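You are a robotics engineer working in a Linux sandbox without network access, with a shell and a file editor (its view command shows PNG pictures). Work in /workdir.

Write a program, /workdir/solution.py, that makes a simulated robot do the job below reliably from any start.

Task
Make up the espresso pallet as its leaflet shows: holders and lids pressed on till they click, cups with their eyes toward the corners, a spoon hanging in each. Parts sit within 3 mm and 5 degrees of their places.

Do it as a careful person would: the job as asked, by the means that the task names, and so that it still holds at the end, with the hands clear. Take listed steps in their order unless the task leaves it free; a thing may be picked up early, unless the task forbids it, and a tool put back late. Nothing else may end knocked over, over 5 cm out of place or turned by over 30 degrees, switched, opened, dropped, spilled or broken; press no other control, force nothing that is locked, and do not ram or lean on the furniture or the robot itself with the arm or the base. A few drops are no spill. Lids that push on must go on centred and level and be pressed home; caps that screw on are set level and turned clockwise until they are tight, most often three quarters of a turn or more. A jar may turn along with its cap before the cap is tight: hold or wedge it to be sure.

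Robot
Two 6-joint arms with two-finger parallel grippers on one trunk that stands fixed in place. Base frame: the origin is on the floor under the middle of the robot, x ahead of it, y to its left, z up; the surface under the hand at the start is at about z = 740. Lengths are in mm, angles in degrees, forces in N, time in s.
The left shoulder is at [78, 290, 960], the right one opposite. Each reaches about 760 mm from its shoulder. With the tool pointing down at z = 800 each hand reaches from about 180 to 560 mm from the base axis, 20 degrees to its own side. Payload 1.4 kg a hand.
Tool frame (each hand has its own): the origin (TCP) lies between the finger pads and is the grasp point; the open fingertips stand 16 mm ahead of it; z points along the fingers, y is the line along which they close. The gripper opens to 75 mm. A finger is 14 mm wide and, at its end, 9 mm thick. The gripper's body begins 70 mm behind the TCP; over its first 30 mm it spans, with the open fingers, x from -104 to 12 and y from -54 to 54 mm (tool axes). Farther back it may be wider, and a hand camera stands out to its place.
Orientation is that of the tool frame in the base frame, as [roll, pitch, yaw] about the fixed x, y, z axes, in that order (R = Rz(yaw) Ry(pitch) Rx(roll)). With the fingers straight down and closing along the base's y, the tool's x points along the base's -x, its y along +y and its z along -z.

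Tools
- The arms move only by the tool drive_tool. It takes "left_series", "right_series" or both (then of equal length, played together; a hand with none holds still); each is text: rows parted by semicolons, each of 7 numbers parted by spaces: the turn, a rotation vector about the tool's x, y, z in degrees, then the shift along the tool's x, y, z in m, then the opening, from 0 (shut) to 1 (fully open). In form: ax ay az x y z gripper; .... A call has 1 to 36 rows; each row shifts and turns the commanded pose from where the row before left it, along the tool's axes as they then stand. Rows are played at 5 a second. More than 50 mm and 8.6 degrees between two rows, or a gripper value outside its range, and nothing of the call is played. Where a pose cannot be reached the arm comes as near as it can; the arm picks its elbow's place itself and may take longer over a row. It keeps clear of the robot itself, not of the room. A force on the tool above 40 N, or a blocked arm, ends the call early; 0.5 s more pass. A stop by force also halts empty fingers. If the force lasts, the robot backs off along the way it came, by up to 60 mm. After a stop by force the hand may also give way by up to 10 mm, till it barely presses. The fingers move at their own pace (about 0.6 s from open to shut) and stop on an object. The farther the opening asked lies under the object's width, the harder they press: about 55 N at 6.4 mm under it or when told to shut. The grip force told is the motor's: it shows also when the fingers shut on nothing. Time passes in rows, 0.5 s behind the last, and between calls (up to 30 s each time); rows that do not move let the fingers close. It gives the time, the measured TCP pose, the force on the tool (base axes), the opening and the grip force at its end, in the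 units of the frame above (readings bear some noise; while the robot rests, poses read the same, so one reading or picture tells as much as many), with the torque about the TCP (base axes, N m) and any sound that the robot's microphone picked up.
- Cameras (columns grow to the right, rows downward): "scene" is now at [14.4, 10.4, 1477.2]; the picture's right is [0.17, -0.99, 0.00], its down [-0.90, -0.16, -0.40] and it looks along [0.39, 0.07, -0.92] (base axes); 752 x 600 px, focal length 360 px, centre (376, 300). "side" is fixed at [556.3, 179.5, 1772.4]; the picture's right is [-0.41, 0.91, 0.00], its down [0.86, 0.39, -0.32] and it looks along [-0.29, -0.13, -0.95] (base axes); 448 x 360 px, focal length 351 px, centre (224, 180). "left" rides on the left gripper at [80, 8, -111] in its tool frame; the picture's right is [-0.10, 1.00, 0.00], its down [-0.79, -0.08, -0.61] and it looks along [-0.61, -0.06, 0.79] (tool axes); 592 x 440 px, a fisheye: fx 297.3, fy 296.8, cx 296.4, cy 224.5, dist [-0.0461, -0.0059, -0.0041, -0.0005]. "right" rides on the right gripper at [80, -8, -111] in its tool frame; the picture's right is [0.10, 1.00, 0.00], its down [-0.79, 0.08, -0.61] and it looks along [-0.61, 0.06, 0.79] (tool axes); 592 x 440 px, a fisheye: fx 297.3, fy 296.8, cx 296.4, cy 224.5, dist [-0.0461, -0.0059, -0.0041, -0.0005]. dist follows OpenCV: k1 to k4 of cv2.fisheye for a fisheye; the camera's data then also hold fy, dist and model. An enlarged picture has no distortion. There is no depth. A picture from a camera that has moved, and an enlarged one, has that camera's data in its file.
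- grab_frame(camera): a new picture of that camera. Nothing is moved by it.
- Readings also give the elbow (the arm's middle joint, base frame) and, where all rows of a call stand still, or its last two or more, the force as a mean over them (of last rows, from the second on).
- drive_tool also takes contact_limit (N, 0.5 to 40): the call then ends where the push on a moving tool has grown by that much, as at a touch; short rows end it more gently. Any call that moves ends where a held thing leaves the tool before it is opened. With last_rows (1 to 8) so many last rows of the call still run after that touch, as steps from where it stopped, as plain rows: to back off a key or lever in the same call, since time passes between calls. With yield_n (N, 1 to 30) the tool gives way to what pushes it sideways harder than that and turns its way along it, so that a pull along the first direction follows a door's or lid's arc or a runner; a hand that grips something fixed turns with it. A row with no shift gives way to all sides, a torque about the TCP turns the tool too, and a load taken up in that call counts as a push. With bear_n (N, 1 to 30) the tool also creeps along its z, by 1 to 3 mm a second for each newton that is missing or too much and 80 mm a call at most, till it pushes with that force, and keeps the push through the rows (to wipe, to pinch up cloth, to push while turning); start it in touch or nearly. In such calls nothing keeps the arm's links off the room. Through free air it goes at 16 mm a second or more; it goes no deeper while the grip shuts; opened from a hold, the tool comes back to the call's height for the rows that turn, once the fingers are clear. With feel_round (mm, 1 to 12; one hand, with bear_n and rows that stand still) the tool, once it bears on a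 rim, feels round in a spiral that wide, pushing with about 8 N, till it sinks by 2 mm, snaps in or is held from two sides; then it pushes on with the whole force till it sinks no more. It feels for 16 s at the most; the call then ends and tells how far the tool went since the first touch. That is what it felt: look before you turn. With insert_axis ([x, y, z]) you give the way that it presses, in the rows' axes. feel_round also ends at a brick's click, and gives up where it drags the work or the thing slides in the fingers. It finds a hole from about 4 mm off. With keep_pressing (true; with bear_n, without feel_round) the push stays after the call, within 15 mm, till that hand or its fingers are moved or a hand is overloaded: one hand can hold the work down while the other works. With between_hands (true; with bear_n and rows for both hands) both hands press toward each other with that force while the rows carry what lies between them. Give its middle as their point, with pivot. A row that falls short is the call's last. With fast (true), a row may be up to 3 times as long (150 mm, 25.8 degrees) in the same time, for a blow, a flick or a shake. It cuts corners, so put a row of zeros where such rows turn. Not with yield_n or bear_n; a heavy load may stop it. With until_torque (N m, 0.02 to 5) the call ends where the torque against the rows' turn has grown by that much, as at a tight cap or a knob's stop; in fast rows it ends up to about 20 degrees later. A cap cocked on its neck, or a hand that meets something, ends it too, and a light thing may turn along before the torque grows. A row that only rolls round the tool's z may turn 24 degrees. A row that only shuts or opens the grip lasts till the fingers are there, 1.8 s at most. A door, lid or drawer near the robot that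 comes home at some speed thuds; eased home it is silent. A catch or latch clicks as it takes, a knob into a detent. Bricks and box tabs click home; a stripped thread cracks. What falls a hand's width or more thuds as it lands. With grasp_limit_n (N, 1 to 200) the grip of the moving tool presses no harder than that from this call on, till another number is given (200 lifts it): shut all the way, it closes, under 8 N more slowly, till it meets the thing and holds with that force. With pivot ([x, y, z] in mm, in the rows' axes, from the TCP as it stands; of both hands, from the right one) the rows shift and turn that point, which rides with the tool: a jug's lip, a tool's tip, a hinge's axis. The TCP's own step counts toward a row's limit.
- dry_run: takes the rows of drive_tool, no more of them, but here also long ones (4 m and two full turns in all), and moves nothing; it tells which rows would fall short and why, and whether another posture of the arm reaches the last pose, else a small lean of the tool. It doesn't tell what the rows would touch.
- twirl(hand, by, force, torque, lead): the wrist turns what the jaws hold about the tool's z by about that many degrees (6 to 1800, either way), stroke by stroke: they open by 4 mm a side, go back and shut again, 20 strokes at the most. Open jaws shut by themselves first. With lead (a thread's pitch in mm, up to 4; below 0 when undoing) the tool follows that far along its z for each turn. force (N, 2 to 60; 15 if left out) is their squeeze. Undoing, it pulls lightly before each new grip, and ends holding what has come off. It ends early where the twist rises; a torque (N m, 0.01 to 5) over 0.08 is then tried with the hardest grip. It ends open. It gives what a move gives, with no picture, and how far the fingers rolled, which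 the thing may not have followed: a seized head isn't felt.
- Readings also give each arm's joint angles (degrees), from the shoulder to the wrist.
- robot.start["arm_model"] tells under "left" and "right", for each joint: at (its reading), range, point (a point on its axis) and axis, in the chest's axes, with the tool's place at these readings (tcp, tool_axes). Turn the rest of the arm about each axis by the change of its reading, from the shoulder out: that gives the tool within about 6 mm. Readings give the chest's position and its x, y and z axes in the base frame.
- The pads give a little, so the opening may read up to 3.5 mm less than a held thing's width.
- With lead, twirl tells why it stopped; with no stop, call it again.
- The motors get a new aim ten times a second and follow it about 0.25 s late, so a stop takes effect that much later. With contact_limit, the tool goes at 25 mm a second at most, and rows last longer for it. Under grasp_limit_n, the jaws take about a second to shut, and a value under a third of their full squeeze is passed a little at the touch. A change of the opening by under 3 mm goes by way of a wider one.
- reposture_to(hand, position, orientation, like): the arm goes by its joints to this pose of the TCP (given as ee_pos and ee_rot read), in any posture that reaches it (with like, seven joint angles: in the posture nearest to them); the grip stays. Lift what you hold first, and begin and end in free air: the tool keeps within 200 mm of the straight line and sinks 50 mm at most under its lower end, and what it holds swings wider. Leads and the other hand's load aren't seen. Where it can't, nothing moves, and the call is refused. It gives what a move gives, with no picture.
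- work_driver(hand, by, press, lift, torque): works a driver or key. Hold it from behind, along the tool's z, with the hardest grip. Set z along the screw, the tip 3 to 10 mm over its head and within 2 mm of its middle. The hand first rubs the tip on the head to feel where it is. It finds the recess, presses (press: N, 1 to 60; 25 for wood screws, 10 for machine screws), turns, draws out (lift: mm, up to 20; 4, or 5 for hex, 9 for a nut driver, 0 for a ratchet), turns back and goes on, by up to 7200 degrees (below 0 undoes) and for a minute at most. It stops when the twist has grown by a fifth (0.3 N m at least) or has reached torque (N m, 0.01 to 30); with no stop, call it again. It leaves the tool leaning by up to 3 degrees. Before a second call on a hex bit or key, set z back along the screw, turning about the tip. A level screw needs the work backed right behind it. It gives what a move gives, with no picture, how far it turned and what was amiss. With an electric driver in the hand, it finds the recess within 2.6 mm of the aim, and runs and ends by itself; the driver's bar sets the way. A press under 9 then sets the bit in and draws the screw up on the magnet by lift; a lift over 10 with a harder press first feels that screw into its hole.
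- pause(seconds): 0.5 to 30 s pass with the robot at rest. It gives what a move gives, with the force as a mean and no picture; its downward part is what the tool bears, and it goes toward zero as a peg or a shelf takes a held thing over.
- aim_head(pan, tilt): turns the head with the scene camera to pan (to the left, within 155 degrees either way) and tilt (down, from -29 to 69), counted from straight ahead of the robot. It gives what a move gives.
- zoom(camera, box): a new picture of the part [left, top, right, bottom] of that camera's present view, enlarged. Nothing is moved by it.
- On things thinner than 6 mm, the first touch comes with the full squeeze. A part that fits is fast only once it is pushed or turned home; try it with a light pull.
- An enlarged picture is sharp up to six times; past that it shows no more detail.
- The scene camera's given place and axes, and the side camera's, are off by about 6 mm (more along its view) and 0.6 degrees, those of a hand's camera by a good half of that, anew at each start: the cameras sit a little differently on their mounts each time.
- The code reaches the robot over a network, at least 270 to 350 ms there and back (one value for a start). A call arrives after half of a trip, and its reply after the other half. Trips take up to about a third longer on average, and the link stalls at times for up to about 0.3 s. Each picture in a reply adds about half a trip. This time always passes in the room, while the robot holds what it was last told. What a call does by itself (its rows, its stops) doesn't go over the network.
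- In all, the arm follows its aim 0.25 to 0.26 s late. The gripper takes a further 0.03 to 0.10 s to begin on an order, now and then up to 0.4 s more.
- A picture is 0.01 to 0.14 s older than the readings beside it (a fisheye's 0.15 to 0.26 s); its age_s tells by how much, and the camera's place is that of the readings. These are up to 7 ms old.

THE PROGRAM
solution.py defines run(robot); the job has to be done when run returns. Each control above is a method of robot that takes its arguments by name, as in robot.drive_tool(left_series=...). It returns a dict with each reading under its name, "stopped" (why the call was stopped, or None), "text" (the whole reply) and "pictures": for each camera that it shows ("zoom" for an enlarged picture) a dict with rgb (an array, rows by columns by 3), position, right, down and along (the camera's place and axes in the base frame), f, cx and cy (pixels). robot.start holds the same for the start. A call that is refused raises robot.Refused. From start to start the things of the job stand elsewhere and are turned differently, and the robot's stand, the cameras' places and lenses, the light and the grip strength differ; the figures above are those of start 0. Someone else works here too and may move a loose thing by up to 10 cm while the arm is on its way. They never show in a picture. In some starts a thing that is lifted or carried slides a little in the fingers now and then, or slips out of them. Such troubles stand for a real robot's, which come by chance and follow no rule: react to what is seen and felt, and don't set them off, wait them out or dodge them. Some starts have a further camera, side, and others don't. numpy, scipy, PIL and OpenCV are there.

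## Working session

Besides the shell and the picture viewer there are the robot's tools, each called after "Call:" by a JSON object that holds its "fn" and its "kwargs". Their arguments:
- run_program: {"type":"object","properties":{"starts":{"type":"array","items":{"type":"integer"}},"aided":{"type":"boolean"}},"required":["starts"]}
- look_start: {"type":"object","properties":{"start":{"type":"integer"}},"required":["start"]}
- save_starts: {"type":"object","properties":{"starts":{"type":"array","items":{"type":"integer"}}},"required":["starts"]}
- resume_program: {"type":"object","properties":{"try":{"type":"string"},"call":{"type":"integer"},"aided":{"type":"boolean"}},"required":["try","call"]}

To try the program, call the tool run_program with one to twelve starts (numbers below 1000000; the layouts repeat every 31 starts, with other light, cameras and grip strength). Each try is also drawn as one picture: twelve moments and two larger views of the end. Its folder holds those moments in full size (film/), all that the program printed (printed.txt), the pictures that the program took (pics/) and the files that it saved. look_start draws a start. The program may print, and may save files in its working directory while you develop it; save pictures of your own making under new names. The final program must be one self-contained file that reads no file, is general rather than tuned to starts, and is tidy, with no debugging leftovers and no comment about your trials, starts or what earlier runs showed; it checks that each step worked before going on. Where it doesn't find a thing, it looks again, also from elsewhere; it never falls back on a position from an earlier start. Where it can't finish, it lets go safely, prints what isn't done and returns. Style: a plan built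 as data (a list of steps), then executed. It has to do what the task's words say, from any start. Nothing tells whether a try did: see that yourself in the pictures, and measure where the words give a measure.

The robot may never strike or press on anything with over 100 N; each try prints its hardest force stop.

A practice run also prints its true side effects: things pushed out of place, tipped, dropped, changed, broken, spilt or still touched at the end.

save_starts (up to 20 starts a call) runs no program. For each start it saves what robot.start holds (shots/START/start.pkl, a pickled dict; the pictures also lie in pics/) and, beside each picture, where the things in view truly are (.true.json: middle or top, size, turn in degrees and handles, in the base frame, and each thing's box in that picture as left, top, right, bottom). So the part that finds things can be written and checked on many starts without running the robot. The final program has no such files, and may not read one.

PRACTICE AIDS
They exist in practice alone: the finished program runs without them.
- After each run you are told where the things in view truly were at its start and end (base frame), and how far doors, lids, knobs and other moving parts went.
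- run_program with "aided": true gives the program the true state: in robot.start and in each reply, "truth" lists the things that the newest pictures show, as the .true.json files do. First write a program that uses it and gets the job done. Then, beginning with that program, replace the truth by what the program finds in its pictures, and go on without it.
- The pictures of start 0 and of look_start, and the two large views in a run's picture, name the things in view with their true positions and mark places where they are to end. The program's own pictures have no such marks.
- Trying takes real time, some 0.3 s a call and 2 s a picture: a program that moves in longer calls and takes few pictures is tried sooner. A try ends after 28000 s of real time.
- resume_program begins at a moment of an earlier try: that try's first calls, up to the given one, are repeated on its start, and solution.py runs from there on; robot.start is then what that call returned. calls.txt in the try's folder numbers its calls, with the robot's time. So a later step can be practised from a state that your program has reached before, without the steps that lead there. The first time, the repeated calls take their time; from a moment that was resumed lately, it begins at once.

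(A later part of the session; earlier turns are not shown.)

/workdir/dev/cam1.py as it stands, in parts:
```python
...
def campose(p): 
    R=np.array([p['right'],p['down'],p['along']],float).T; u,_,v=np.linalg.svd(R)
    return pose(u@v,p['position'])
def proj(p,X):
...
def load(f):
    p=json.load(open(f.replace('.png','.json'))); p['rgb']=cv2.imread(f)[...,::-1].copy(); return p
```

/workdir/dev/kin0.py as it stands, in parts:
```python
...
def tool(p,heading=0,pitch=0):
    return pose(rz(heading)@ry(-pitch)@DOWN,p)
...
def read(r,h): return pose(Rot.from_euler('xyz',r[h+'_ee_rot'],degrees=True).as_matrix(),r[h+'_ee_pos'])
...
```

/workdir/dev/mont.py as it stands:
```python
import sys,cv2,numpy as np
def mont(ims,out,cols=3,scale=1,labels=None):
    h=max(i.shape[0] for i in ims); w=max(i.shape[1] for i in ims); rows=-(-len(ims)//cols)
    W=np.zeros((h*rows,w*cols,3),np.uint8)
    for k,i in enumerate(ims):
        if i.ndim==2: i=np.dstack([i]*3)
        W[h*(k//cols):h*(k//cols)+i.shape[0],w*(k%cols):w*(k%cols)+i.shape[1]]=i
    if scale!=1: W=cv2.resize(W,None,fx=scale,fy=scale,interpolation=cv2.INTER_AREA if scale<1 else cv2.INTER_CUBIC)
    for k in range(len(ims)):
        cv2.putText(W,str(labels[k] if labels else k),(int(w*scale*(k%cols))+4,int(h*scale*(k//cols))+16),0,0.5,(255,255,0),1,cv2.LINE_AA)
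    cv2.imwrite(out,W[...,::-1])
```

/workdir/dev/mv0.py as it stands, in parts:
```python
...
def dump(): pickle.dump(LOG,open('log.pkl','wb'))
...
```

View /workdir/pics/m1.png

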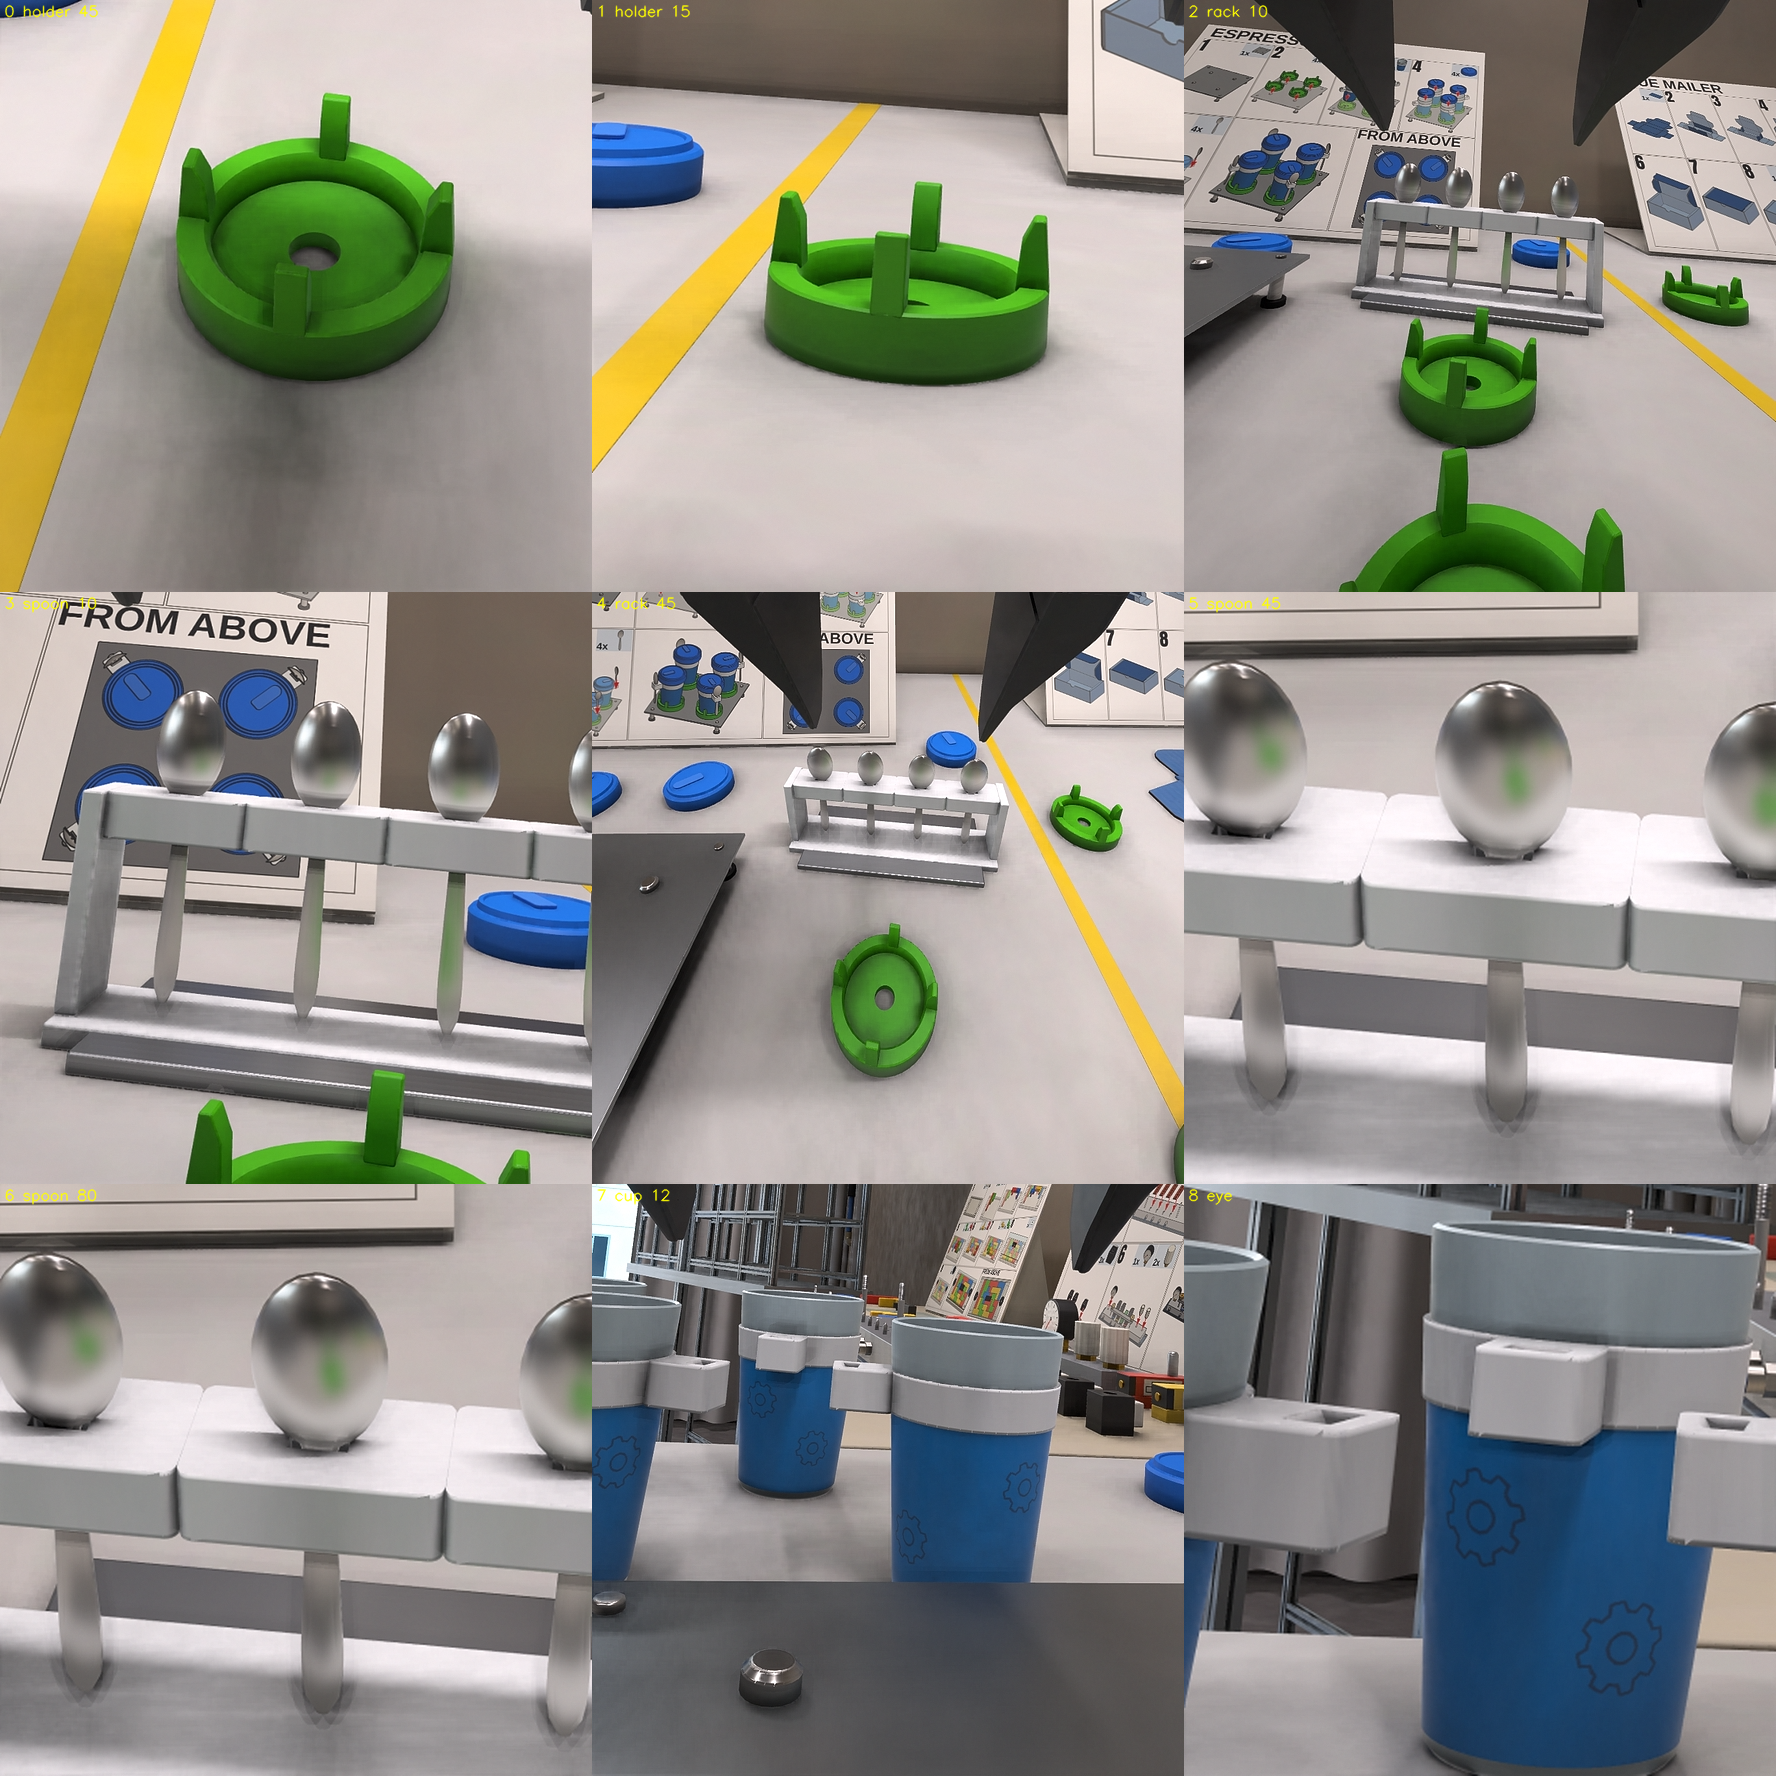

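View /workdir/pics/m2.png

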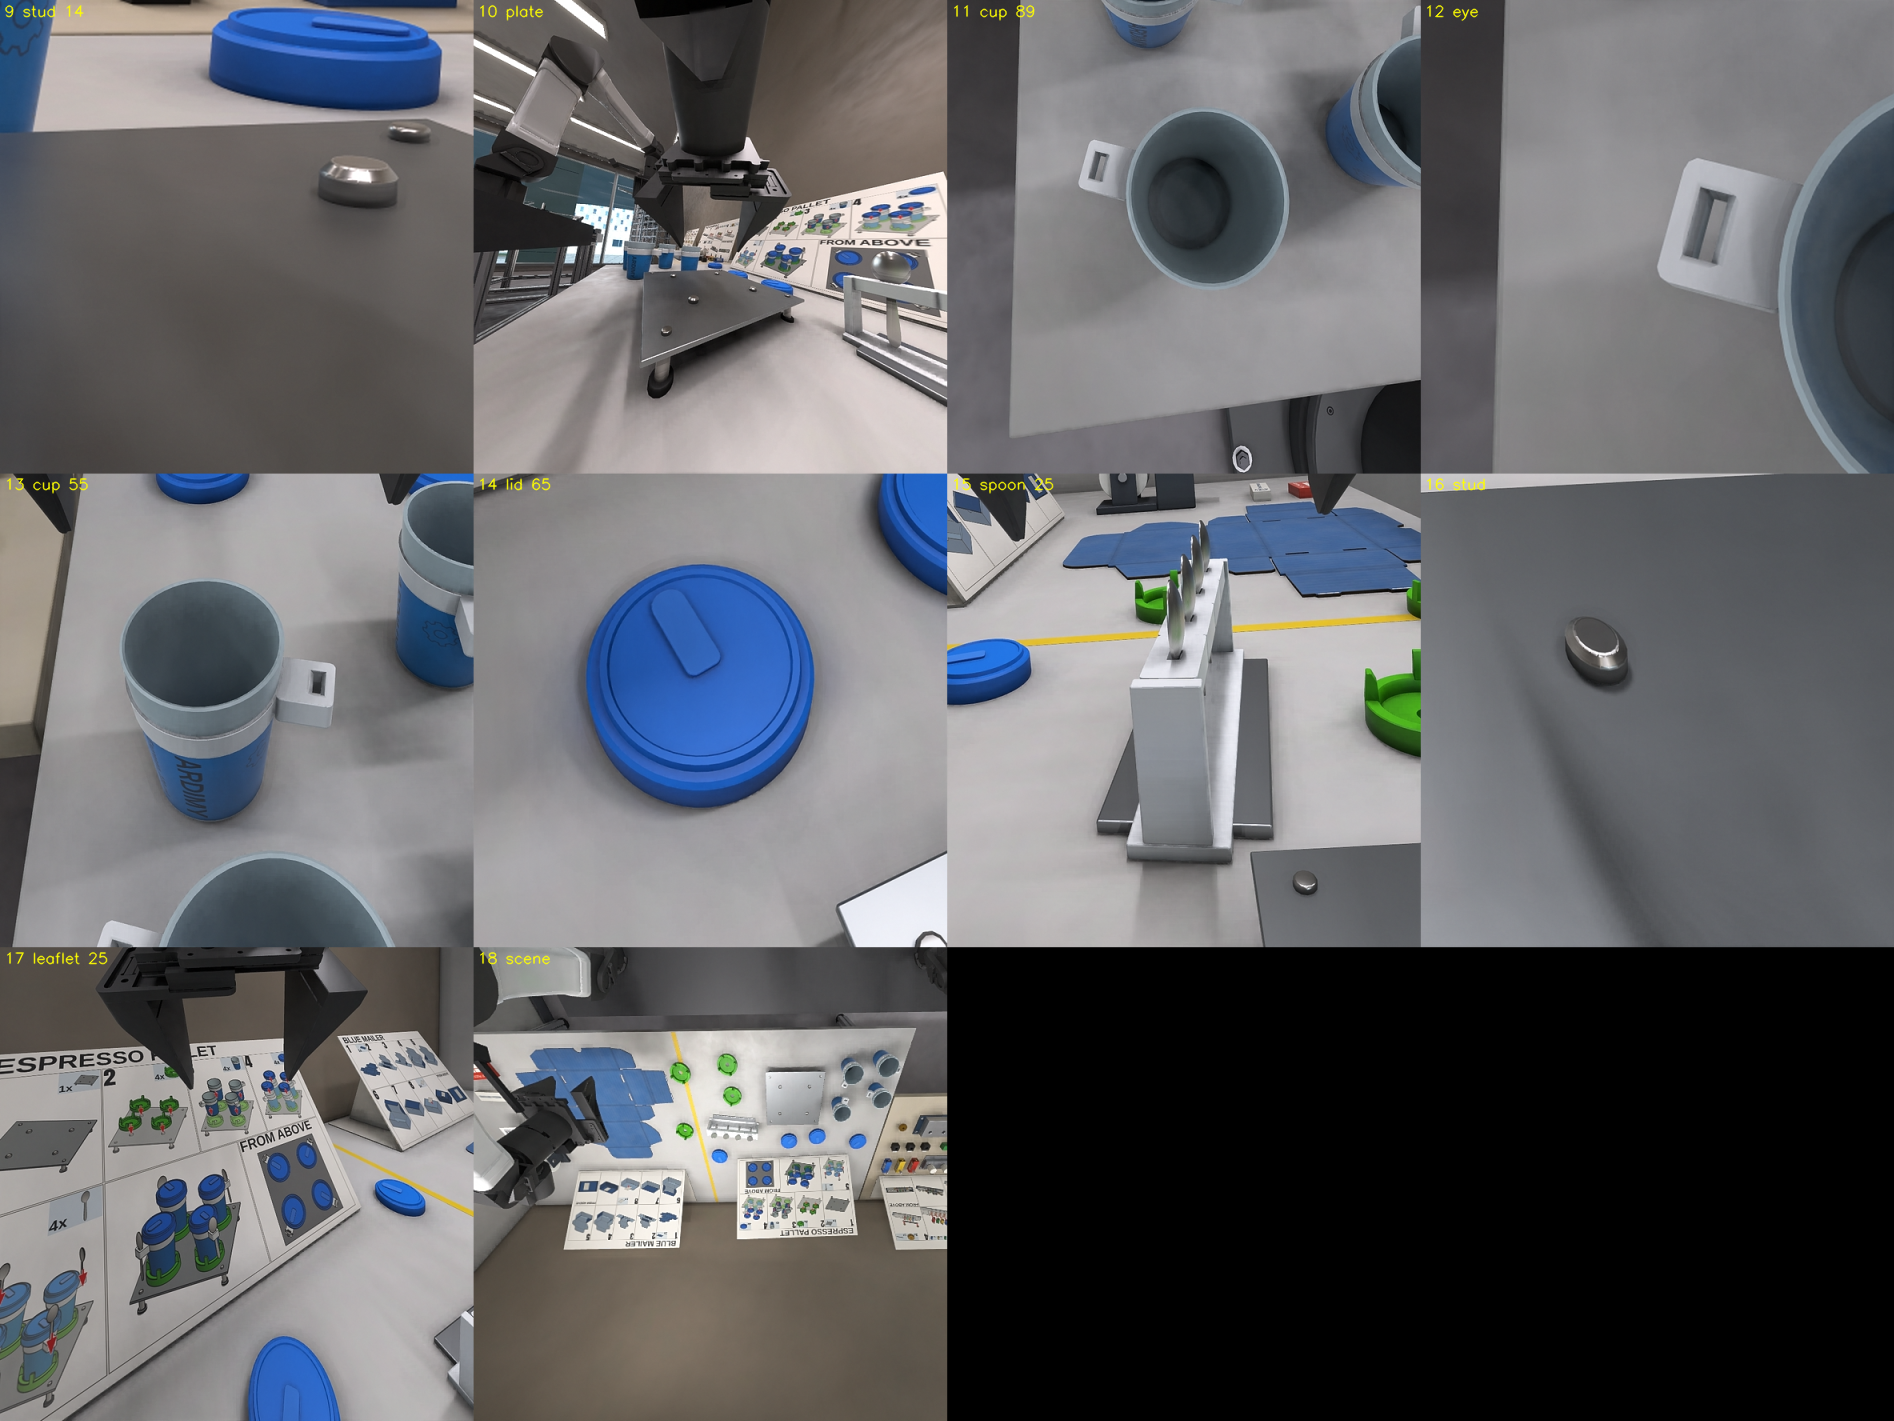

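```bash
mkdir -p /workdir/src && cd /workdir/src && cat > a_geom.py <<'E'
"""Makes up the espresso pallet: holders, cups, lids and spoons, in the leaflet's order.

Parts are found by fitting their outlines to the pictures. Every grasp and every placing is
aimed with the hand's own camera from close by, and is checked before the next step begins.
Lengths are in mm, angles in degrees, poses are 4 x 4 matrices in the base frame.
"""
import itertools
import math
from dataclasses import dataclass, field

import cv2
import numpy as np
from scipy.optimize import least_squares
from scipy.spatial import ConvexHull

cv2.setNumThreads(1)
inv = np.linalg.inv
norm = np.linalg.norm


class Trouble(Exception):
    """A step did not work as it should."""


# ---------------------------------------------------------------- poses

def shift(x=0.0, y=0.0, z=0.0):
    pose = np.eye(4)
    pose[:3, 3] = x, y, z
    return pose


def turn(axis, degrees):
    """A turn about the x (0), y (1) or z (2) axis."""
    c, s = math.cos(math.radians(degrees)), math.sin(math.radians(degrees))
    i, j = (axis + 1) % 3, (axis + 2) % 3
    pose = np.eye(4)
    pose[i, i], pose[i, j], pose[j, i], pose[j, j] = c, -s, s, c
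    return pose


def standing(x, y, z, yaw=0.0):
    return shift(x, y, z) @ turn(2, yaw)


def from_twist(twist):
    """The pose made of a shift and a rotation vector."""
    pose = shift(*twist[:3])
    pose[:3, :3] = cv2.Rodrigues(np.radians(np.array(twist[3:6], float)))[0]
    return pose


def to_twist(pose):
    r = pose[:3, :3]
    sines = np.array([r[2, 1] - r[1, 2], r[0, 2] - r[2, 0], r[1, 0] - r[0, 1]]) / 2
    angle = math.atan2(norm(sines), (np.trace(r) - 1) / 2)
    vector = cv2.Rodrigues(r.copy())[0].ravel() if angle > 3 else sines / np.sinc(angle / math.pi)
    return np.r_[pose[:3, 3], np.degrees(vector)]


def between(a, b, share):
    pose = a @ from_twist(to_twist(inv(a) @ b) * share)
    pose[:3, 3] = a[:3, 3] + share * (b[:3, 3] - a[:3, 3])
    return pose


def apply(pose, points):
    return np.asarray(points, float) @ pose[:3, :3].T + pose[:3, 3]


def unit(vectors):
    return vectors / (norm(vectors, axis=-1, keepdims=True) + 1e-12)


def wrap(angle, period=360.0):
    return (angle + period / 2) % period - period / 2


def bearing(vector):
    return math.degrees(math.atan2(vector[1], vector[0]))


def yaw_of(pose):
    return bearing(pose[:3, 0])


def tilt_of(pose):
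    return math.degrees(math.acos(np.clip(pose[2, 2], -1, 1)))


def apart(a, b):
    """The level distance between two poses."""
    return norm(a[:2, 3] - b[:2, 3])


def raised(pose, height):
    return shift(z=height) @ pose


E
cat > b_vision.py <<'E'
# ---------------------------------------------------------------- pictures and outline fitting

class Solid:
    """A convex piece of a thing, or a flat mark on it.

    `cue` tells how its outline shows (see Picture.contrast); None gives no outline.
    Pieces of one `blend` run into each other unseen. `step` spaces the outline's samples.
    """

    def __init__(self, points, cue=None, blend=None, step=2.0, flat=False):
        self.points = np.asarray(points, float)
        self.cue, self.blend, self.step = cue, blend, step
        self.middle = self.points.mean(0)
        self.radius = norm(self.points - self.middle, axis=1).max()
        self.planes = None
        if not flat:
            planes = ConvexHull(self.points[::1 + len(self.points) // 130 * 2]).equations
            self.planes = planes[np.unique(planes.round(2), axis=0, return_index=True)[1]]

    def outline(self, eye):
        """Points along the outline seen from `eye`, and the outline's direction at each."""
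        view = unit(self.middle - eye)
        across = unit(np.cross(view, np.eye(3)[np.argmin(abs(view))]))
        rays = self.points - eye
        flat = rays @ np.c_[across, np.cross(view, across)] * norm(self.middle - eye)
        flat /= np.maximum(rays @ view, 1.0)[:, None]
        ring = cv2.convexHull(flat.astype(np.float32), returnPoints=False).ravel()
        ring = np.r_[ring, ring[0]]
        run = np.r_[0, np.cumsum(norm(np.diff(flat[ring], axis=0), axis=1))]
        count = max(6, int(run[-1] / self.step))
        at = (np.arange(count) + 0.5) * run[-1] / count
        k = np.clip(np.searchsorted(run, at) - 1, 0, len(ring) - 2)
        sides = self.points[ring[k + 1]] - self.points[ring[k]]
        share = (at - run[k]) / (run[k + 1] - run[k] + 1e-9)
        return self.points[ring[k]] + sides * share[:, None], unit(sides)

    def crossing(self, eye, points, margin):
        """How far toward each point (1 = at it) the ray from `eye` enters; inf for a miss."""
        rays = points - eye
        entry = np.full(len(points), np.inf)
        near = norm(np.cross(unit(rays), self.middle - eye), axis=1) < self.radius + margin + 1
        if near.any():
            slope = rays[near] @ self.planes[:, :3].T + 1e-12
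            t = (margin - self.planes[:, 3] - self.planes[:, :3] @ eye) / slope
            first, last = np.where(slope < 0, t, 0).max(1), np.where(slope > 0, t, np.inf).min(1)
            entry[near] = np.where(first < last, first, np.inf)
        return entry

    def distance(self, points):
        return (points @ self.planes[:, :3].T + self.planes[:, 3]).max(1)


def lathe(profile, x=0.0, y=0.0, count=61):
    """Points on a round body; the profile lists (radius, height)."""
    angles = np.arange(count) * 2 * math.pi / count
    return np.vstack([np.c_[x + r * np.cos(angles), y + r * np.sin(angles), np.full(count, z)]
                      for r, z in profile])


def box(xs, ys, zs):
    return np.array(list(itertools.product(xs, ys, zs)), float)


def placed(solids, pose=np.eye(4)):
    return [(solid, pose) for solid in solids]


CUES = ('green', 'not green', 'blue', 'dark', 'light', 'any')


@dataclass
class Fit:
    """A pose found in a picture. `score` is the share of the outline in view that matched."""
    pose: np.ndarray
    score: float = 0.0
    matched: int = 0
    spread: np.ndarray = field(default_factory=lambda: np.full(6, np.inf))
    weight: np.ndarray = None


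class Picture:
    """A picture with its lens; `pose` is where the camera is taken to be."""

    def __init__(self, data):
        self.image = cv2.GaussianBlur(np.asarray(data['rgb'], np.float32), (0, 0), 0.7)
        self.size = np.array(self.image.shape[1::-1])
        self.focal = np.array([data['f'], data.get('fy', data['f'])])
        self.centre = np.array([data['cx'], data['cy']]) - 0.5
        self.dist = data['dist'] if data.get('model') == 'fisheye' else None
        u, _, v = np.linalg.svd(np.array([data['right'], data['down'], data['along']], float).T)
        self.pose = shift(*data['position'])
        self.pose[:3, :3] = u @ v
        level = np.percentile(self.image[::4, ::4].reshape(-1, 3), 80, axis=0).clip(60)
        self.image *= (170 / level.mean() * np.clip(level.mean() / level, 0.85, 1.18)).astype('f')

    def bent(self, angle):
        return 1 + sum(k * angle ** (2 * i + 2) for i, k in enumerate(self.dist))

    def project(self, points):
        local = apply(inv(self.pose), points)
        if self.dist is None:
            scale = 1 / np.maximum(local[..., 2], 1e-3)
        else:
            radius = norm(local[..., :2], axis=-1) + 1e-9
            angle = np.minimum(np.arctan2(radius, local[..., 2]), 1.4)
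            scale = angle * self.bent(angle) / radius
        return local[..., :2] * scale[..., None] * self.focal + self.centre

    def on_level(self, pixels, z):
        """Where the pixels' rays meet the level plane at height z."""
        flat = (np.asarray(pixels, float) - self.centre) / self.focal
        if self.dist is not None:
            angle = radius = norm(flat, axis=-1, keepdims=True) + 1e-9
            for _ in range(8):
                angle = radius / self.bent(angle)
            flat = flat * np.tan(angle) / radius
        rays = np.concatenate([flat, np.ones_like(flat[..., :1])], -1) @ self.pose[:3, :3].T
        return self.pose[:3, 3] + rays * (z - self.pose[2, 3]) / np.minimum(rays[..., 2:], -1e-3)

    def shows(self, pixels, margin=3):
        inside = ((pixels > margin) & (pixels < self.size - 1 - margin)).all(-1)
        if self.dist is not None:
            inside &= norm(pixels - self.centre, axis=-1) < 0.96 * self.focal[0]
        return inside

    def scale_at(self, point):
        """Pixels to the mm."""
        return self.focal[0] / norm(point - self.pose[:3, 3])

    def sample(self, pixels):
        grid = np.ascontiguousarray(pixels, np.float32).reshape(-1, pixels.shape[-2], 2)
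        colours = [cv2.remap(self.image, grid[i:i + 30000], None, cv2.INTER_LINEAR,
                             borderMode=cv2.BORDER_REPLICATE) for i in range(0, len(grid), 30000)]
        return np.concatenate(colours).reshape(pixels.shape[:-1] + (3,))

    @staticmethod
    def green(colours):
        r, g, b = np.moveaxis(colours, -1, 0)
        return (g - np.maximum(r, b)) / (g + 15)

    @staticmethod
    def blue(colours):
        return (colours[..., 2] - colours[..., 0]) / (colours[..., 2] + 15)

    def contrast(self, inner, outer, cues):
        """From 0 to 1: how well the colours on an outline's two sides suit its cue."""
        light = (inner - outer).sum(-1) / (np.maximum(inner.sum(-1), outer.sum(-1)) + 45)
        green = self.green(inner) - self.green(outer)
        blue = self.blue(inner) - self.blue(outer)
        either = np.maximum(abs(light) / 0.1, abs(blue) / 0.25)
        return np.choose(cues, [green / 0.2, -green / 0.2, blue / 0.3, -light / 0.2, light / 0.1,
                                either]).clip(0, 1)

    def outline(self, model, pose, hiders=()):
        """The model's outline in view, in its own frame: points, directions, insides, cues."""
        eye = apply(inv(pose), self.pose[:3, 3])
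        parts = []
        for index, (solid, at) in enumerate(model):
            if solid.cue:
                points, along = solid.outline(apply(inv(at), eye))
                same = [*apply(at, solid.middle), CUES.index(solid.cue), index]
                parts.append(np.c_[apply(at, points), along @ at[:3, :3].T, [same] * len(points)])
        rows = np.vstack(parts)
        rows = rows[self.shows(self.project(apply(pose, rows[:, :3])))]
        points, owners = rows[:, :3], rows[:, 10].astype(int)
        seen = np.ones(len(rows), bool)
        front = 1 - 1 / norm(points - eye, axis=1)
        for index, (solid, at) in enumerate(model):
            if solid.planes is not None:
                entry = solid.crossing(apply(inv(at), eye), apply(inv(at), points), -0.15)
                blends = np.array([s.blend is not None and s.blend == solid.blend for s, _ in model])
                seen &= (owners == index) | ~(entry < np.where(blends[owners], np.inf, front))
        for solid, at in hiders:
            if solid.planes is not None:
                local = inv(at) @ pose
                seen &= solid.crossing(apply(local, eye), apply(local, points), 1.5) > 1
        return points[seen], rows[seen, 3:6], rows[seen, 6:9], rows[seen, 9].astype(int)

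    def normals(self, pose, points, along, insides):
        """The outline's pixels and its outward normals there."""
        pixels = self.project(apply(pose, points))
        normals = unit(self.project(apply(pose, points + 0.2 * along)) - pixels)[:, ::-1] * [1, -1]
        outward = np.sum(normals * (pixels - self.project(apply(pose, insides))), 1)
        return pixels, normals * np.where(outward < 0, -1, 1)[:, None]

    def scan(self, model, pose, offsets, hiders=(), gap=1.5):
        """How well the outline fits with the model shifted by each offset (base axes)."""
        points, along, insides, cues = self.outline(model, pose, hiders)
        if len(points) < 8:
            return np.zeros(len(offsets))
        keep = np.unique(np.linspace(0, len(points) - 1, 110).astype(int))
        normals = self.normals(pose, points[keep], along[keep], insides[keep])[1] * gap
        scores = []
        for i in range(0, len(offsets), 500):
            pixels = self.project(apply(pose, points[keep]) + offsets[i:i + 500, None])
            fits = self.contrast(self.sample(pixels - normals), self.sample(pixels + normals),
                                 cues[keep])
            scores.append((fits * self.shows(pixels)).mean(1))
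        return np.concatenate(scores)

    def edges(self, pixels, normals, cues, reach):
        """Along each normal: how far off the best edge lies, and how clear it is."""
        steps = np.arange(-round(2 * reach) - 5, round(2 * reach) + 6) / 2
        colours = self.sample(pixels[:, None] + normals[:, None] * steps[:, None])
        slope = norm(colours[:, 2:] - colours[:, :-2], axis=-1)[:, 2:-2]
        middle = slope[:, 1:-1]
        suits = self.contrast(colours[:, :-8], colours[:, 8:], cues[:, None])
        peaks = (middle >= slope[:, :-2]) & (middle >= slope[:, 2:])
        clear = peaks * suits * middle / (middle + 8)
        best = np.argmax(clear / (1 + 0.6 * (steps[4:-4] / reach) ** 2), 1)
        rows = np.arange(len(best))
        a, b, c = (slope[rows, best + i] for i in range(3))
        return steps[4:-4][best] + (0.25 * (a - c) / (a - 2 * b + c - 1e-6)).clip(-0.3, 0.3), \
            clear[rows, best]

    def fit(self, model, guess, doubt, hiders=(), reach=4.0):
        """The pose near `guess` at which the model's outline lies on the picture's edges.

        `doubt` gives the guess's uncertainty along and about the base axes.
        """
        twist, prior = np.zeros(6), np.diag(1 / np.square(np.array(doubt, float)))
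        scale = self.scale_at(guess[:3, 3])

        def pose_at(t):
            return shift(*guess[:3, 3]) @ from_twist(t) @ shift(*-guess[:3, 3]) @ guess

        last = max(2.0, 0.6 * scale)
        for width in np.geomspace(max(reach * scale, last), last, 4):
            pose = pose_at(twist)
            points, along, insides, cues = self.outline(model, pose, hiders)
            if len(points) < 12:
                return Fit(guess)
            pixels, normals = self.normals(pose, points, along, insides)
            gaps, clear = self.edges(pixels, normals, cues, width)
            slopes = np.stack([np.sum((self.project(apply(pose_at(twist + d), points)) - pixels)
                                      * normals, 1) / 0.01 for d in np.eye(6) * 0.01], 1)
            step = np.zeros(6)
            for soft in np.geomspace(width / 2, max(0.4, width / 6), 6):
                weights = clear * (clear > 0.15) / (1 + ((gaps - slopes @ step) / soft) ** 2) ** 2
                weight = slopes.T * weights @ slopes / (3 * soft) ** 2
                pull = slopes.T * weights @ gaps / (3 * soft) ** 2
                step = np.linalg.solve(weight + prior, pull - prior @ twist)
            twist = twist + step
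        good = (clear > 0.15) & (abs(gaps - slopes @ step) < max(1.0, 0.35 * scale))
        return Fit(pose_at(twist), good.mean(), good.sum(),
                   np.sqrt(np.diag(inv(weight + prior))), weight)


E
cat > ../dev/shape.py <<'E'
import sys,pickle,glob; sys.path.insert(0,'/workdir/dev')
from mont import mont
exec(open('/workdir/src/a_geom.py').read()+open('/workdir/src/b_vision.py').read())
np.set_printoptions(precision=2,suppress=True,linewidth=170)
def draw(P,model,pose,hiders=(),up=1,im=None,col=(255,0,0)):
    if im is None: im=cv2.resize(P.image.clip(0,255).astype(np.uint8),None,fx=up,fy=up,interpolation=cv2.INTER_CUBIC)
    pts=P.outline(model,pose,hiders)[0]
    for q in P.project(apply(pose,pts)): cv2.circle(im,tuple(int(round(((v+.5)*up-.5)*16)) for v in q),14,col,-1,cv2.LINE_AA,4)
    return im
def crop(P,im,X,size,up=1,out=440):
    c=(P.project(np.array(X,float))+.5)*up; w=size*P.scale_at(np.array(X,float))*up/2
    M=np.array([[out/2/w,0,out/2-c[0]*out/2/w],[0,out/2/w,out/2-c[1]*out/2/w]]); return cv2.warpAffine(im,M,(out,out),flags=cv2.INTER_LINEAR)[::-1,::-1]
def bundle(make,p0,views,fixed=(),doubt=(20,20,20,3,3,3),widths=(1.5,1.,.7,.5,.4),sig=1.5):
    names=[k for k in p0 if k not in fixed]; p=dict(p0); poses=[v[1] for v in views]
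    for w in widths:
        m=make(p); E=[]
        for i,v in enumerate(views):
            P=v[0]; poses[i]=P.fit(m,poses[i],doubt,reach=w*2).pose
            o=P.outline(m,poses[i]); px,n=P.normals(poses[i],*o[:3]); s=P.scale_at(poses[i][:3,3]); g,c=P.edges(px,n,o[3],max(2,w*s)); k=c>.2
            E.append((px[k]+n[k]*g[k,None],n[k],c[k],px[k],s,o[0][k]))
        from scipy.spatial import cKDTree
        def resid(m,i,pose):
            P=views[i][0]; eye=apply(inv(pose),P.pose[:3,3]); A=[];N=[]
            for solid,at in m:
                if solid.cue:
                    st=solid.step; solid.step=.15; a,t=solid.outline(apply(inv(at),eye)); solid.step=st
                    a=apply(at,a); A.append(a); N.append(t@at[:3,:3].T)
            A=np.vstack(A);N=np.vstack(N); k=cKDTree(A).query(E[i][5])[1]
            px=P.project(apply(pose,A[k])); n=unit(P.project(apply(pose,A[k]+.2*N[k]))-px)[:,::-1]*[1,-1]; n*=np.sign(np.sum(n*E[i][1],1))[:,None]
            return np.sum((px-E[i][0])*n,1)*np.sqrt(E[i][2])/E[i][4]
        r0=[resid(m,i,poses[i]) for i in range(len(views))]; off=np.r_[0,np.cumsum([len(r) for r in r0])]; r=np.concatenate(r0)
        J=np.zeros((len(r),len(names)+6*len(views)))
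        for j,k in enumerate(names):
            mm=make({**p,k:p[k]+.05}); J[:,j]=((np.concatenate([resid(mm,i,poses[i]) for i in range(len(views))])-r)/.05).clip(-3,3)
        for i in range(len(views)):
            for j in range(6): J[off[i]:off[i+1],len(names)+6*i+j]=(resid(m,i,poses[i]@from_twist(np.eye(6)[j]*.02))-r0[i])/.02
        x=np.zeros(J.shape[1]); pr=np.r_[[1/sig**2]*len(names),np.tile(1/np.square(doubt),len(views))]; d0=np.r_[[p[k]-p0[k] for k in names],np.zeros(6*len(views))]
        for it in range(8):
            W=1/(1+((r+J@x)/(w/2.5))**2)**2/.15**2; H=J.T*W@J+np.diag(pr); x=np.linalg.solve(H,-J.T*W@r-pr*d0)
        for j,k in enumerate(names): p[k]+=x[j]
        for i in range(len(views)): poses[i]=poses[i]@from_twist(x[len(names)+6*i:][:6])
    sd=np.sqrt(np.diag(inv(H)))
    print(' '.join(f'{k}={p[k]:.2f}({sd[j]:.2f})' for j,k in enumerate(names)),'med res',np.median(abs(r+J@x)).round(3))
    return p,poses
import kin0
def pics(run):
    return [l for l in pickle.load(open(f'/workdir/runs/{run}/log.pkl','rb')) if l['kind']=='pic']
def truepic(l):
    P=Picture(l['pic'])
    if 'true' in l: P.pose=l['true']@inv(l['T'])@P.pose
    return P
def locate(P,m,pose,r=14,st=1.5):
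    g=np.arange(-r,r+.1,st); a,b=P.pose[:3,0],P.pose[:3,1]; O=np.array([a*u+b*v for u in g for v in g])
    s=P.scan(m,pose,O,gap=max(1.5,P.scale_at(pose[:3,3])*1.2)); f=P.fit(m,shift(*O[s.argmax()])@pose,(10,10,10,1.5,1.5,3)); return P.fit(m,f.pose,(10,10,10,1.5,1.5,3),reach=2).pose
E
cat > ../dev/sh1.py <<'E'
exec(open('/workdir/dev/shape.py').read())
A=pics('007_start8'); B=pics('006_start8'); ims=[]
def holder(p):
    S=[Solid(lathe([(p['R'],0),(p['R'],p['h']),(p['Ri'],p['h2'])]),'green','g',1)]
    pr=np.r_[box((p['Ri'],p['R']),(-p['w'],p['w']),(p['h'],)),box((p['a'],p['b']),(-p['w'],p['w']),(p['H'],)),box((p['m'],),(-p['w'],p['w']),(p['hm'],))]
    return placed(S)+[(Solid(pr,'green','g',1),turn(2,90*k)) for k in range(4)]
V=[(truepic(l),standing(*x,740,y)) for l,x,y in ((A[0],(517,-304),-5),(A[1],(517,-304),-5),(A[4],(395,-126),-13),(B[11],(395,-126),-13),(B[11],(303,-128),-72),(B[20],(438,-142),-27),(A[2],(395,-126),-13))]
p0=dict(R=28.3,h=10,Ri=22.5,h2=11.5,w=3,a=25.5,b=27.5,H=25,m=23,hm=19)
V=[(P,locate(P,holder(p0),T)) for P,T in V]
p,T=bundle(holder,p0,V,['R']); ims+=[crop(v[0],draw(v[0],holder(p),t),t[:3,3]+[0,0,8],75) for v,t in list(zip(V,T))[:4]]
pickle.dump((V,T),open('/workdir/dev/holder.pkl','wb'))
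def lid(p):
    return placed([Solid(lathe([(p['R0'],0),(p['R'],p['h']),(p['R1'],p['h1'])]),'blue','b',1),Solid(lathe([(p['R2'],p['h']),(p['R2'],p['h2'])]),'blue','b',1),
      Solid(np.r_[lathe([(3,14),(3,p['H'])],p['t0'],3,13),lathe([(3,14),(3,p['H'])],p['t0'],-3,13),lathe([(6,14),(6,p['H'])],p['t1'],0,21)],'blue','b',1)])
p0=dict(R0=29,R=29,h=10.5,R1=27,h1=12,R2=26,h2=14.5,H=16,t0=3,t1=16)
V=[(truepic(l),standing(*x,740,y)) for l,x,y in ((A[14],(548,154),9),(A[9],(548,154),9),(B[1],(548,154),9))]
V+=[(truepic(B[i]),B[i]['other']@inv(kin0.tool((548.9,154,760),-15,18))@standing(548,154,740,9)) for i in (4,5,6,9) if 'other' in B[i]]
V=[(P,locate(P,lid(p0),T,25)) for P,T in V]
p,T=bundle(lid,p0,V,['R','t0','t1']); ims+=[crop(v[0],draw(v[0],lid(p),t),t[:3,3]+[0,0,8],75) for v,t in [list(zip(V,T))[i] for i in (0,1,3,4)]]
pickle.dump((V,T),open('/workdir/dev/lid.pkl','wb'))
def cup(p):
    r=lambda z:p['R0']+(p['R']-p['R0'])*z/p['H']
    return placed([Solid(lathe([(r(p['z0']),p['z0']),(r(p['b0']),p['b0'])]),'blue',None,1),Solid(lathe([(p['Rb0'],p['b0']),(p['Rb1'],p['b1'])]),'any',None,1),
      Solid(lathe([(r(p['b1']),p['b1']),(p['R'],p['H'])]),'any',None,1),Solid(lathe([(p['Ri'],p['H']+.2)]),'dark',None,1,True),
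      Solid(box((22,p['e']),(-p['w'],p['w']),(p['e0'],p['e1'])),'any',None,.7),Solid(box((p['s0'],p['s1']),(-p['sw'],p['sw']),(p['e1']+.2,)),'dark',None,.5,True)])
p0=dict(R0=19.5,R=25.5,H=78,z0=2,b0=54,b1=64,Rb0=24.7,Rb1=25.4,Ri=24,e=42.5,w=8,e0=52,e1=64,s0=33,s1=38,sw=5)
V=[(truepic(l),standing(*x,740,y)) for l,x,y in ((A[11],(294,311),71),(A[13],(378,305),-107),(A[7],(378,305),-107),(A[12],(294,311),71),(A[8],(378,305),-107))]
V=[(P,locate(P,cup(p0),T,16)) for P,T in V]
p,T=bundle(cup,p0,V,['R']); ims+=[crop(v[0],draw(v[0],cup(p),t),apply(t,[8,0,55]),95) for v,t in list(zip(V,T))[:3]]+[crop(V[3][0],draw(V[3][0],cup(p),T[3]),apply(T[3],[33,0,64]),35)]
pickle.dump((V,T),open('/workdir/dev/cup.pkl','wb'))
mont(ims,'/workdir/pics/m1.png',4)
E
time python3 ../dev/sh1.py
```

```text
h=11.18(0.06) Ri=21.83(0.17) h2=11.50(1.50) w=2.92(0.02) a=24.80(0.07) b=26.99(0.03) H=24.54(0.04) m=22.47(0.07) hm=19.85(0.21) med res 0.042
R0=28.97(0.03) h=10.97(0.09) R1=27.52(0.24) h1=12.28(0.09) R2=25.55(0.07) h2=14.51(0.04) H=15.39(0.06) med res 0.029
R0=19.17(0.04) H=77.81(0.18) z0=4.33(0.18) b0=52.63(0.17) b1=63.84(0.17) Rb0=24.45(0.03) Rb1=25.40(0.04) Ri=23.90(0.01) e=41.67(0.03) w=7.76(0.02) e0=52.01(0.17) e1=63.64(0.17) s0=33.99(0.02) s1=37.75(0.03) sw=4.30(0.02) med res 0.059
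real	0m21.962s
user	0m22.570s
sys	0m0.587s
```

View /workdir/pics/m1.png

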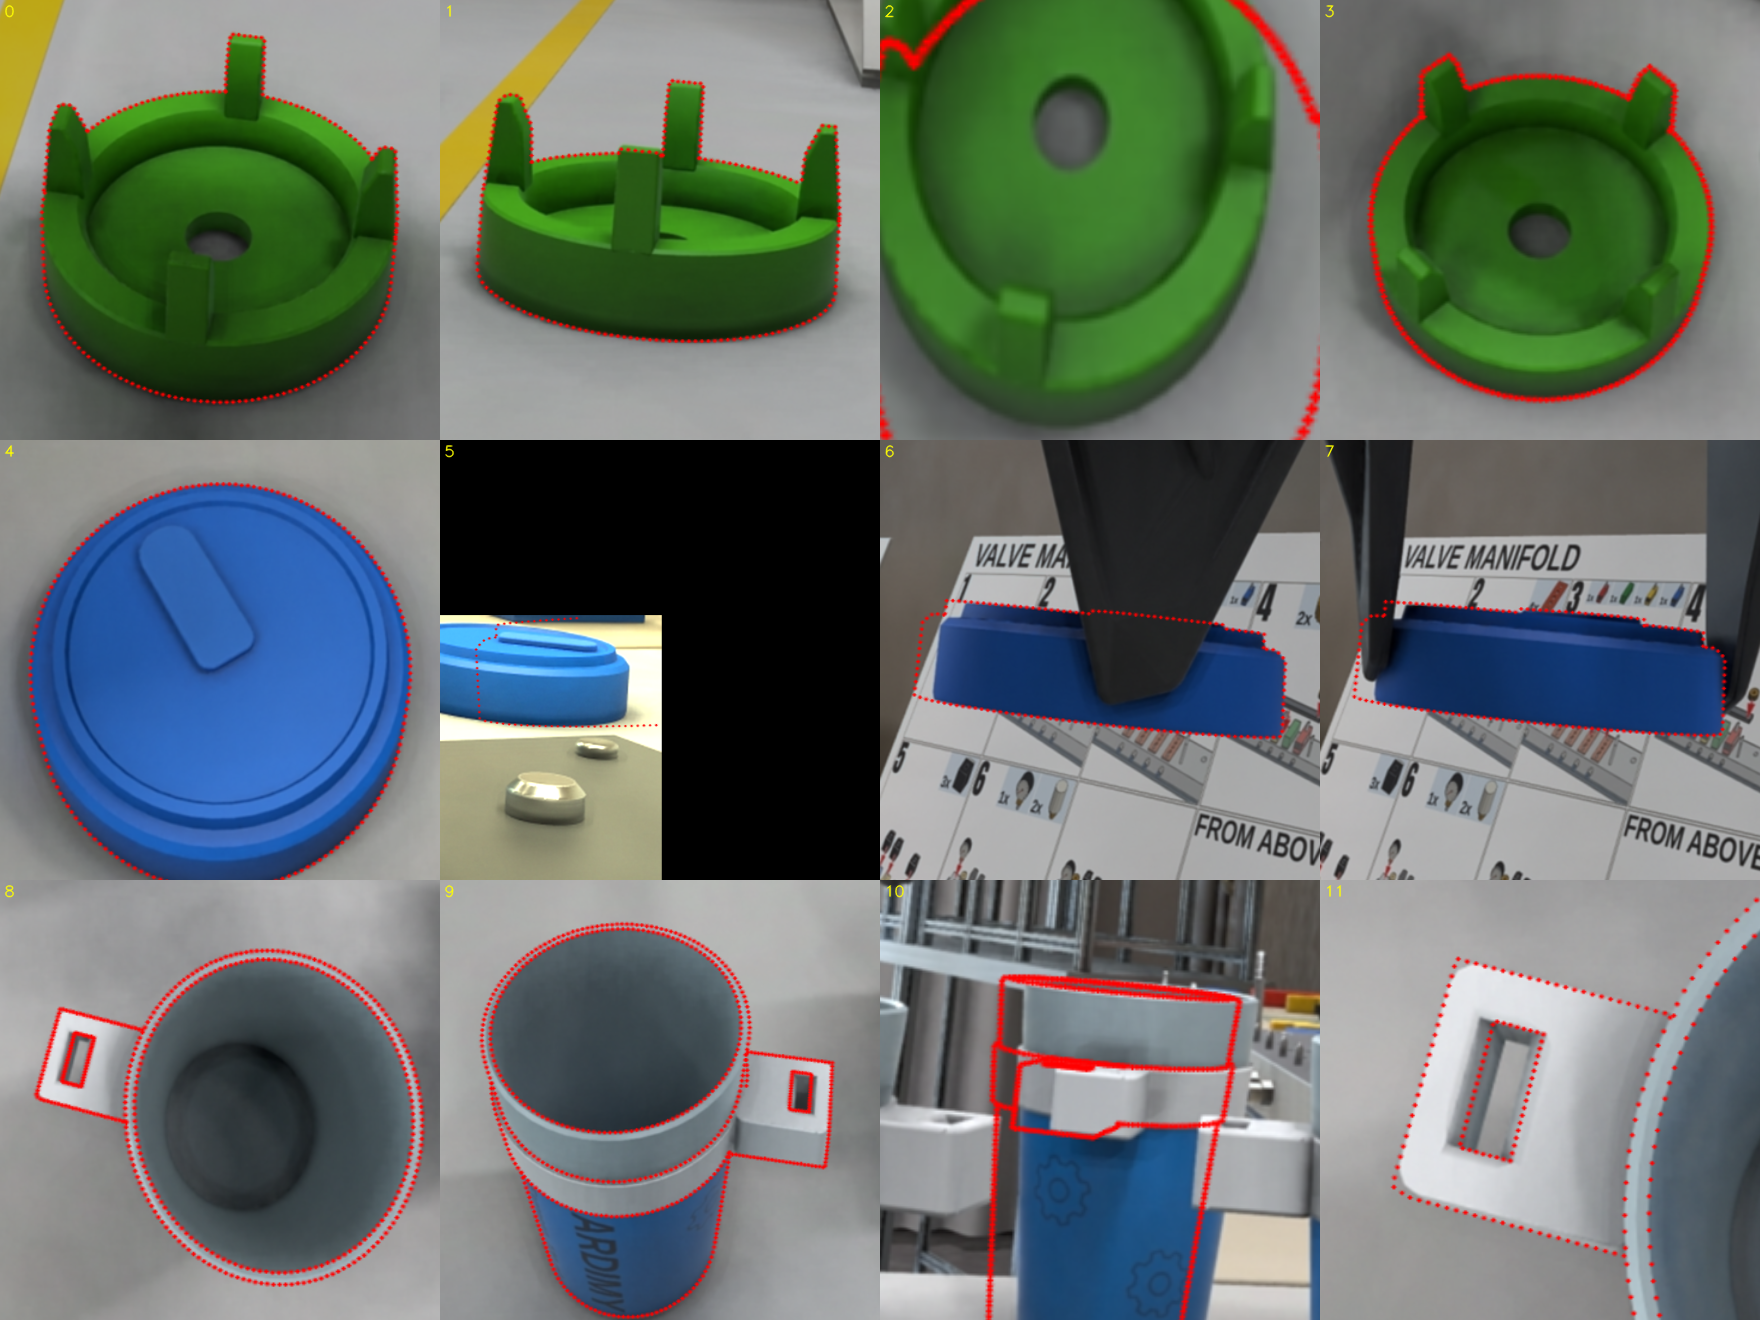

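```bash
cd /workdir && python3 - <<'E'
s=open('src/b_vision.py').read()
a=s.index("        level = np.percentile"); b=s.index("\n    def bent")
open('src/b_vision.py','w').write(s[:a]+s[b:])
s=open('dev/shape.py').read()
a=s.index("def locate")
s=s[:a]+'''def locate(P,m,pose,r=14,st=1.5):
    g=np.arange(-r,r+.1,st); v=unit(pose[:3,3]-P.pose[:3,3]); a=unit(np.cross(v,P.pose[:3,1])); b=np.cross(v,a); O=np.array([a*u+b*w+v*d for u in g for w in g for d in (-15,-8,0,8,15)])
    s=P.scan(m,pose,O,gap=max(1.5,P.scale_at(pose[:3,3])*1.)); best=None
    for k in np.argsort(-s)[:40:5]:
        f=P.fit(m,shift(*O[k])@pose,(10,10,10,1.5,1.5,3)); f=P.fit(m,f.pose,(10,10,10,1.5,1.5,3),reach=2)
        if best is None or f.score>best.score: best=f
    return best.pose
'''
open('dev/shape.py','w').write(s)
E
cat > dev/sh2.py <<'E'
exec(open('/workdir/dev/shape.py').read())
A=pics('007_start8'); B=pics('006_start8'); ims=[]
def spoon(p):
    bowl=np.vstack([lathe([(math.cos(a),math.sin(a))],count=17) for a in np.linspace(-1.5,1.5,21)])*[p['bt'],p['bw'],p['bh']]
    hd=np.vstack([box((-.8,.8),(-w,w),(z,)) for w,z in ((p['w0'],-p['bh']+1),(p['w1'],p['z1']),(p['w2'],p['z2']),(.5,p['z3']))])
    return [Solid(bowl,'any','s',1),Solid(hd,'any','s',1)]
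def rack(p):
    S=placed([Solid(box((-p['tx'],p['tx']),(-p['ty'],p['ty']),(p['t0'],p['t1'])),'any',None,2),Solid(box((-p['bx'],p['bx']),(-p['by'],p['by']),(0,p['b1'])),'any',None,2),
      Solid(box((-p['sx'],p['sx']),(-p['sy'],p['sy']),(0,p['s1'])),'any',None,2)]+[Solid(box((-p['px'],p['px']),(s*p['ty'],s*p['py']),(p['b1'],p['t1'])),'any',None,2) for s in (1,-1)])
    sp=spoon(p)
    for y in (-57,-19,19,57): S+=placed(sp,shift(0,y,p['zc']))
    return S
p0=dict(bt=2.5,bw=10,bh=14,w0=2,w1=3.3,z1=-55,w2=2.6,z2=-63,z3=-68,tx=11,ty=76,t0=52,t1=62,bx=17,by=82,b1=5,sx=29,sy=70,s1=3,px=11,py=81,zc=76)
T0=standing(497.5,-132.8,740,173)
V=[(truepic(l),T0) for l in (A[2],A[3],A[4],A[5],A[15],B[20])]
V=[(P,locate(P,rack(p0),T,16,2)) for P,T in V]
p,T=bundle(rack,p0,V,['zc','bt'],widths=(3,2.5,2,1.5,1,.7,.5,.4),sig=3); ims+=[crop(v[0],draw(v[0],rack(p),t),t[:3,3]+[0,0,45],s,out=600) for v,t,s in zip(V,T,(190,130,190,100,150,220))]
mont(ims,'/workdir/pics/m1.png',3)
E
time python3 dev/sh2.py
```

```text
bw=9.83(0.01) bh=15.17(0.02) w0=1.78(0.03) w1=3.20(0.01) z1=-54.63(0.10) w2=2.96(0.03) z2=-61.48(0.17) z3=-68.87(0.09) tx=9.99(0.03) ty=76.58(0.02) t0=50.46(0.02) t1=63.03(0.03) bx=16.36(0.03) by=81.97(0.05) b1=5.42(0.04) sx=30.58(0.03) sy=69.93(0.04) s1=3.79(0.06) px=12.52(0.03) py=81.61(0.02) med res 0.136
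real	0m47.447s
user	0m47.781s
sys	0m0.223s
```

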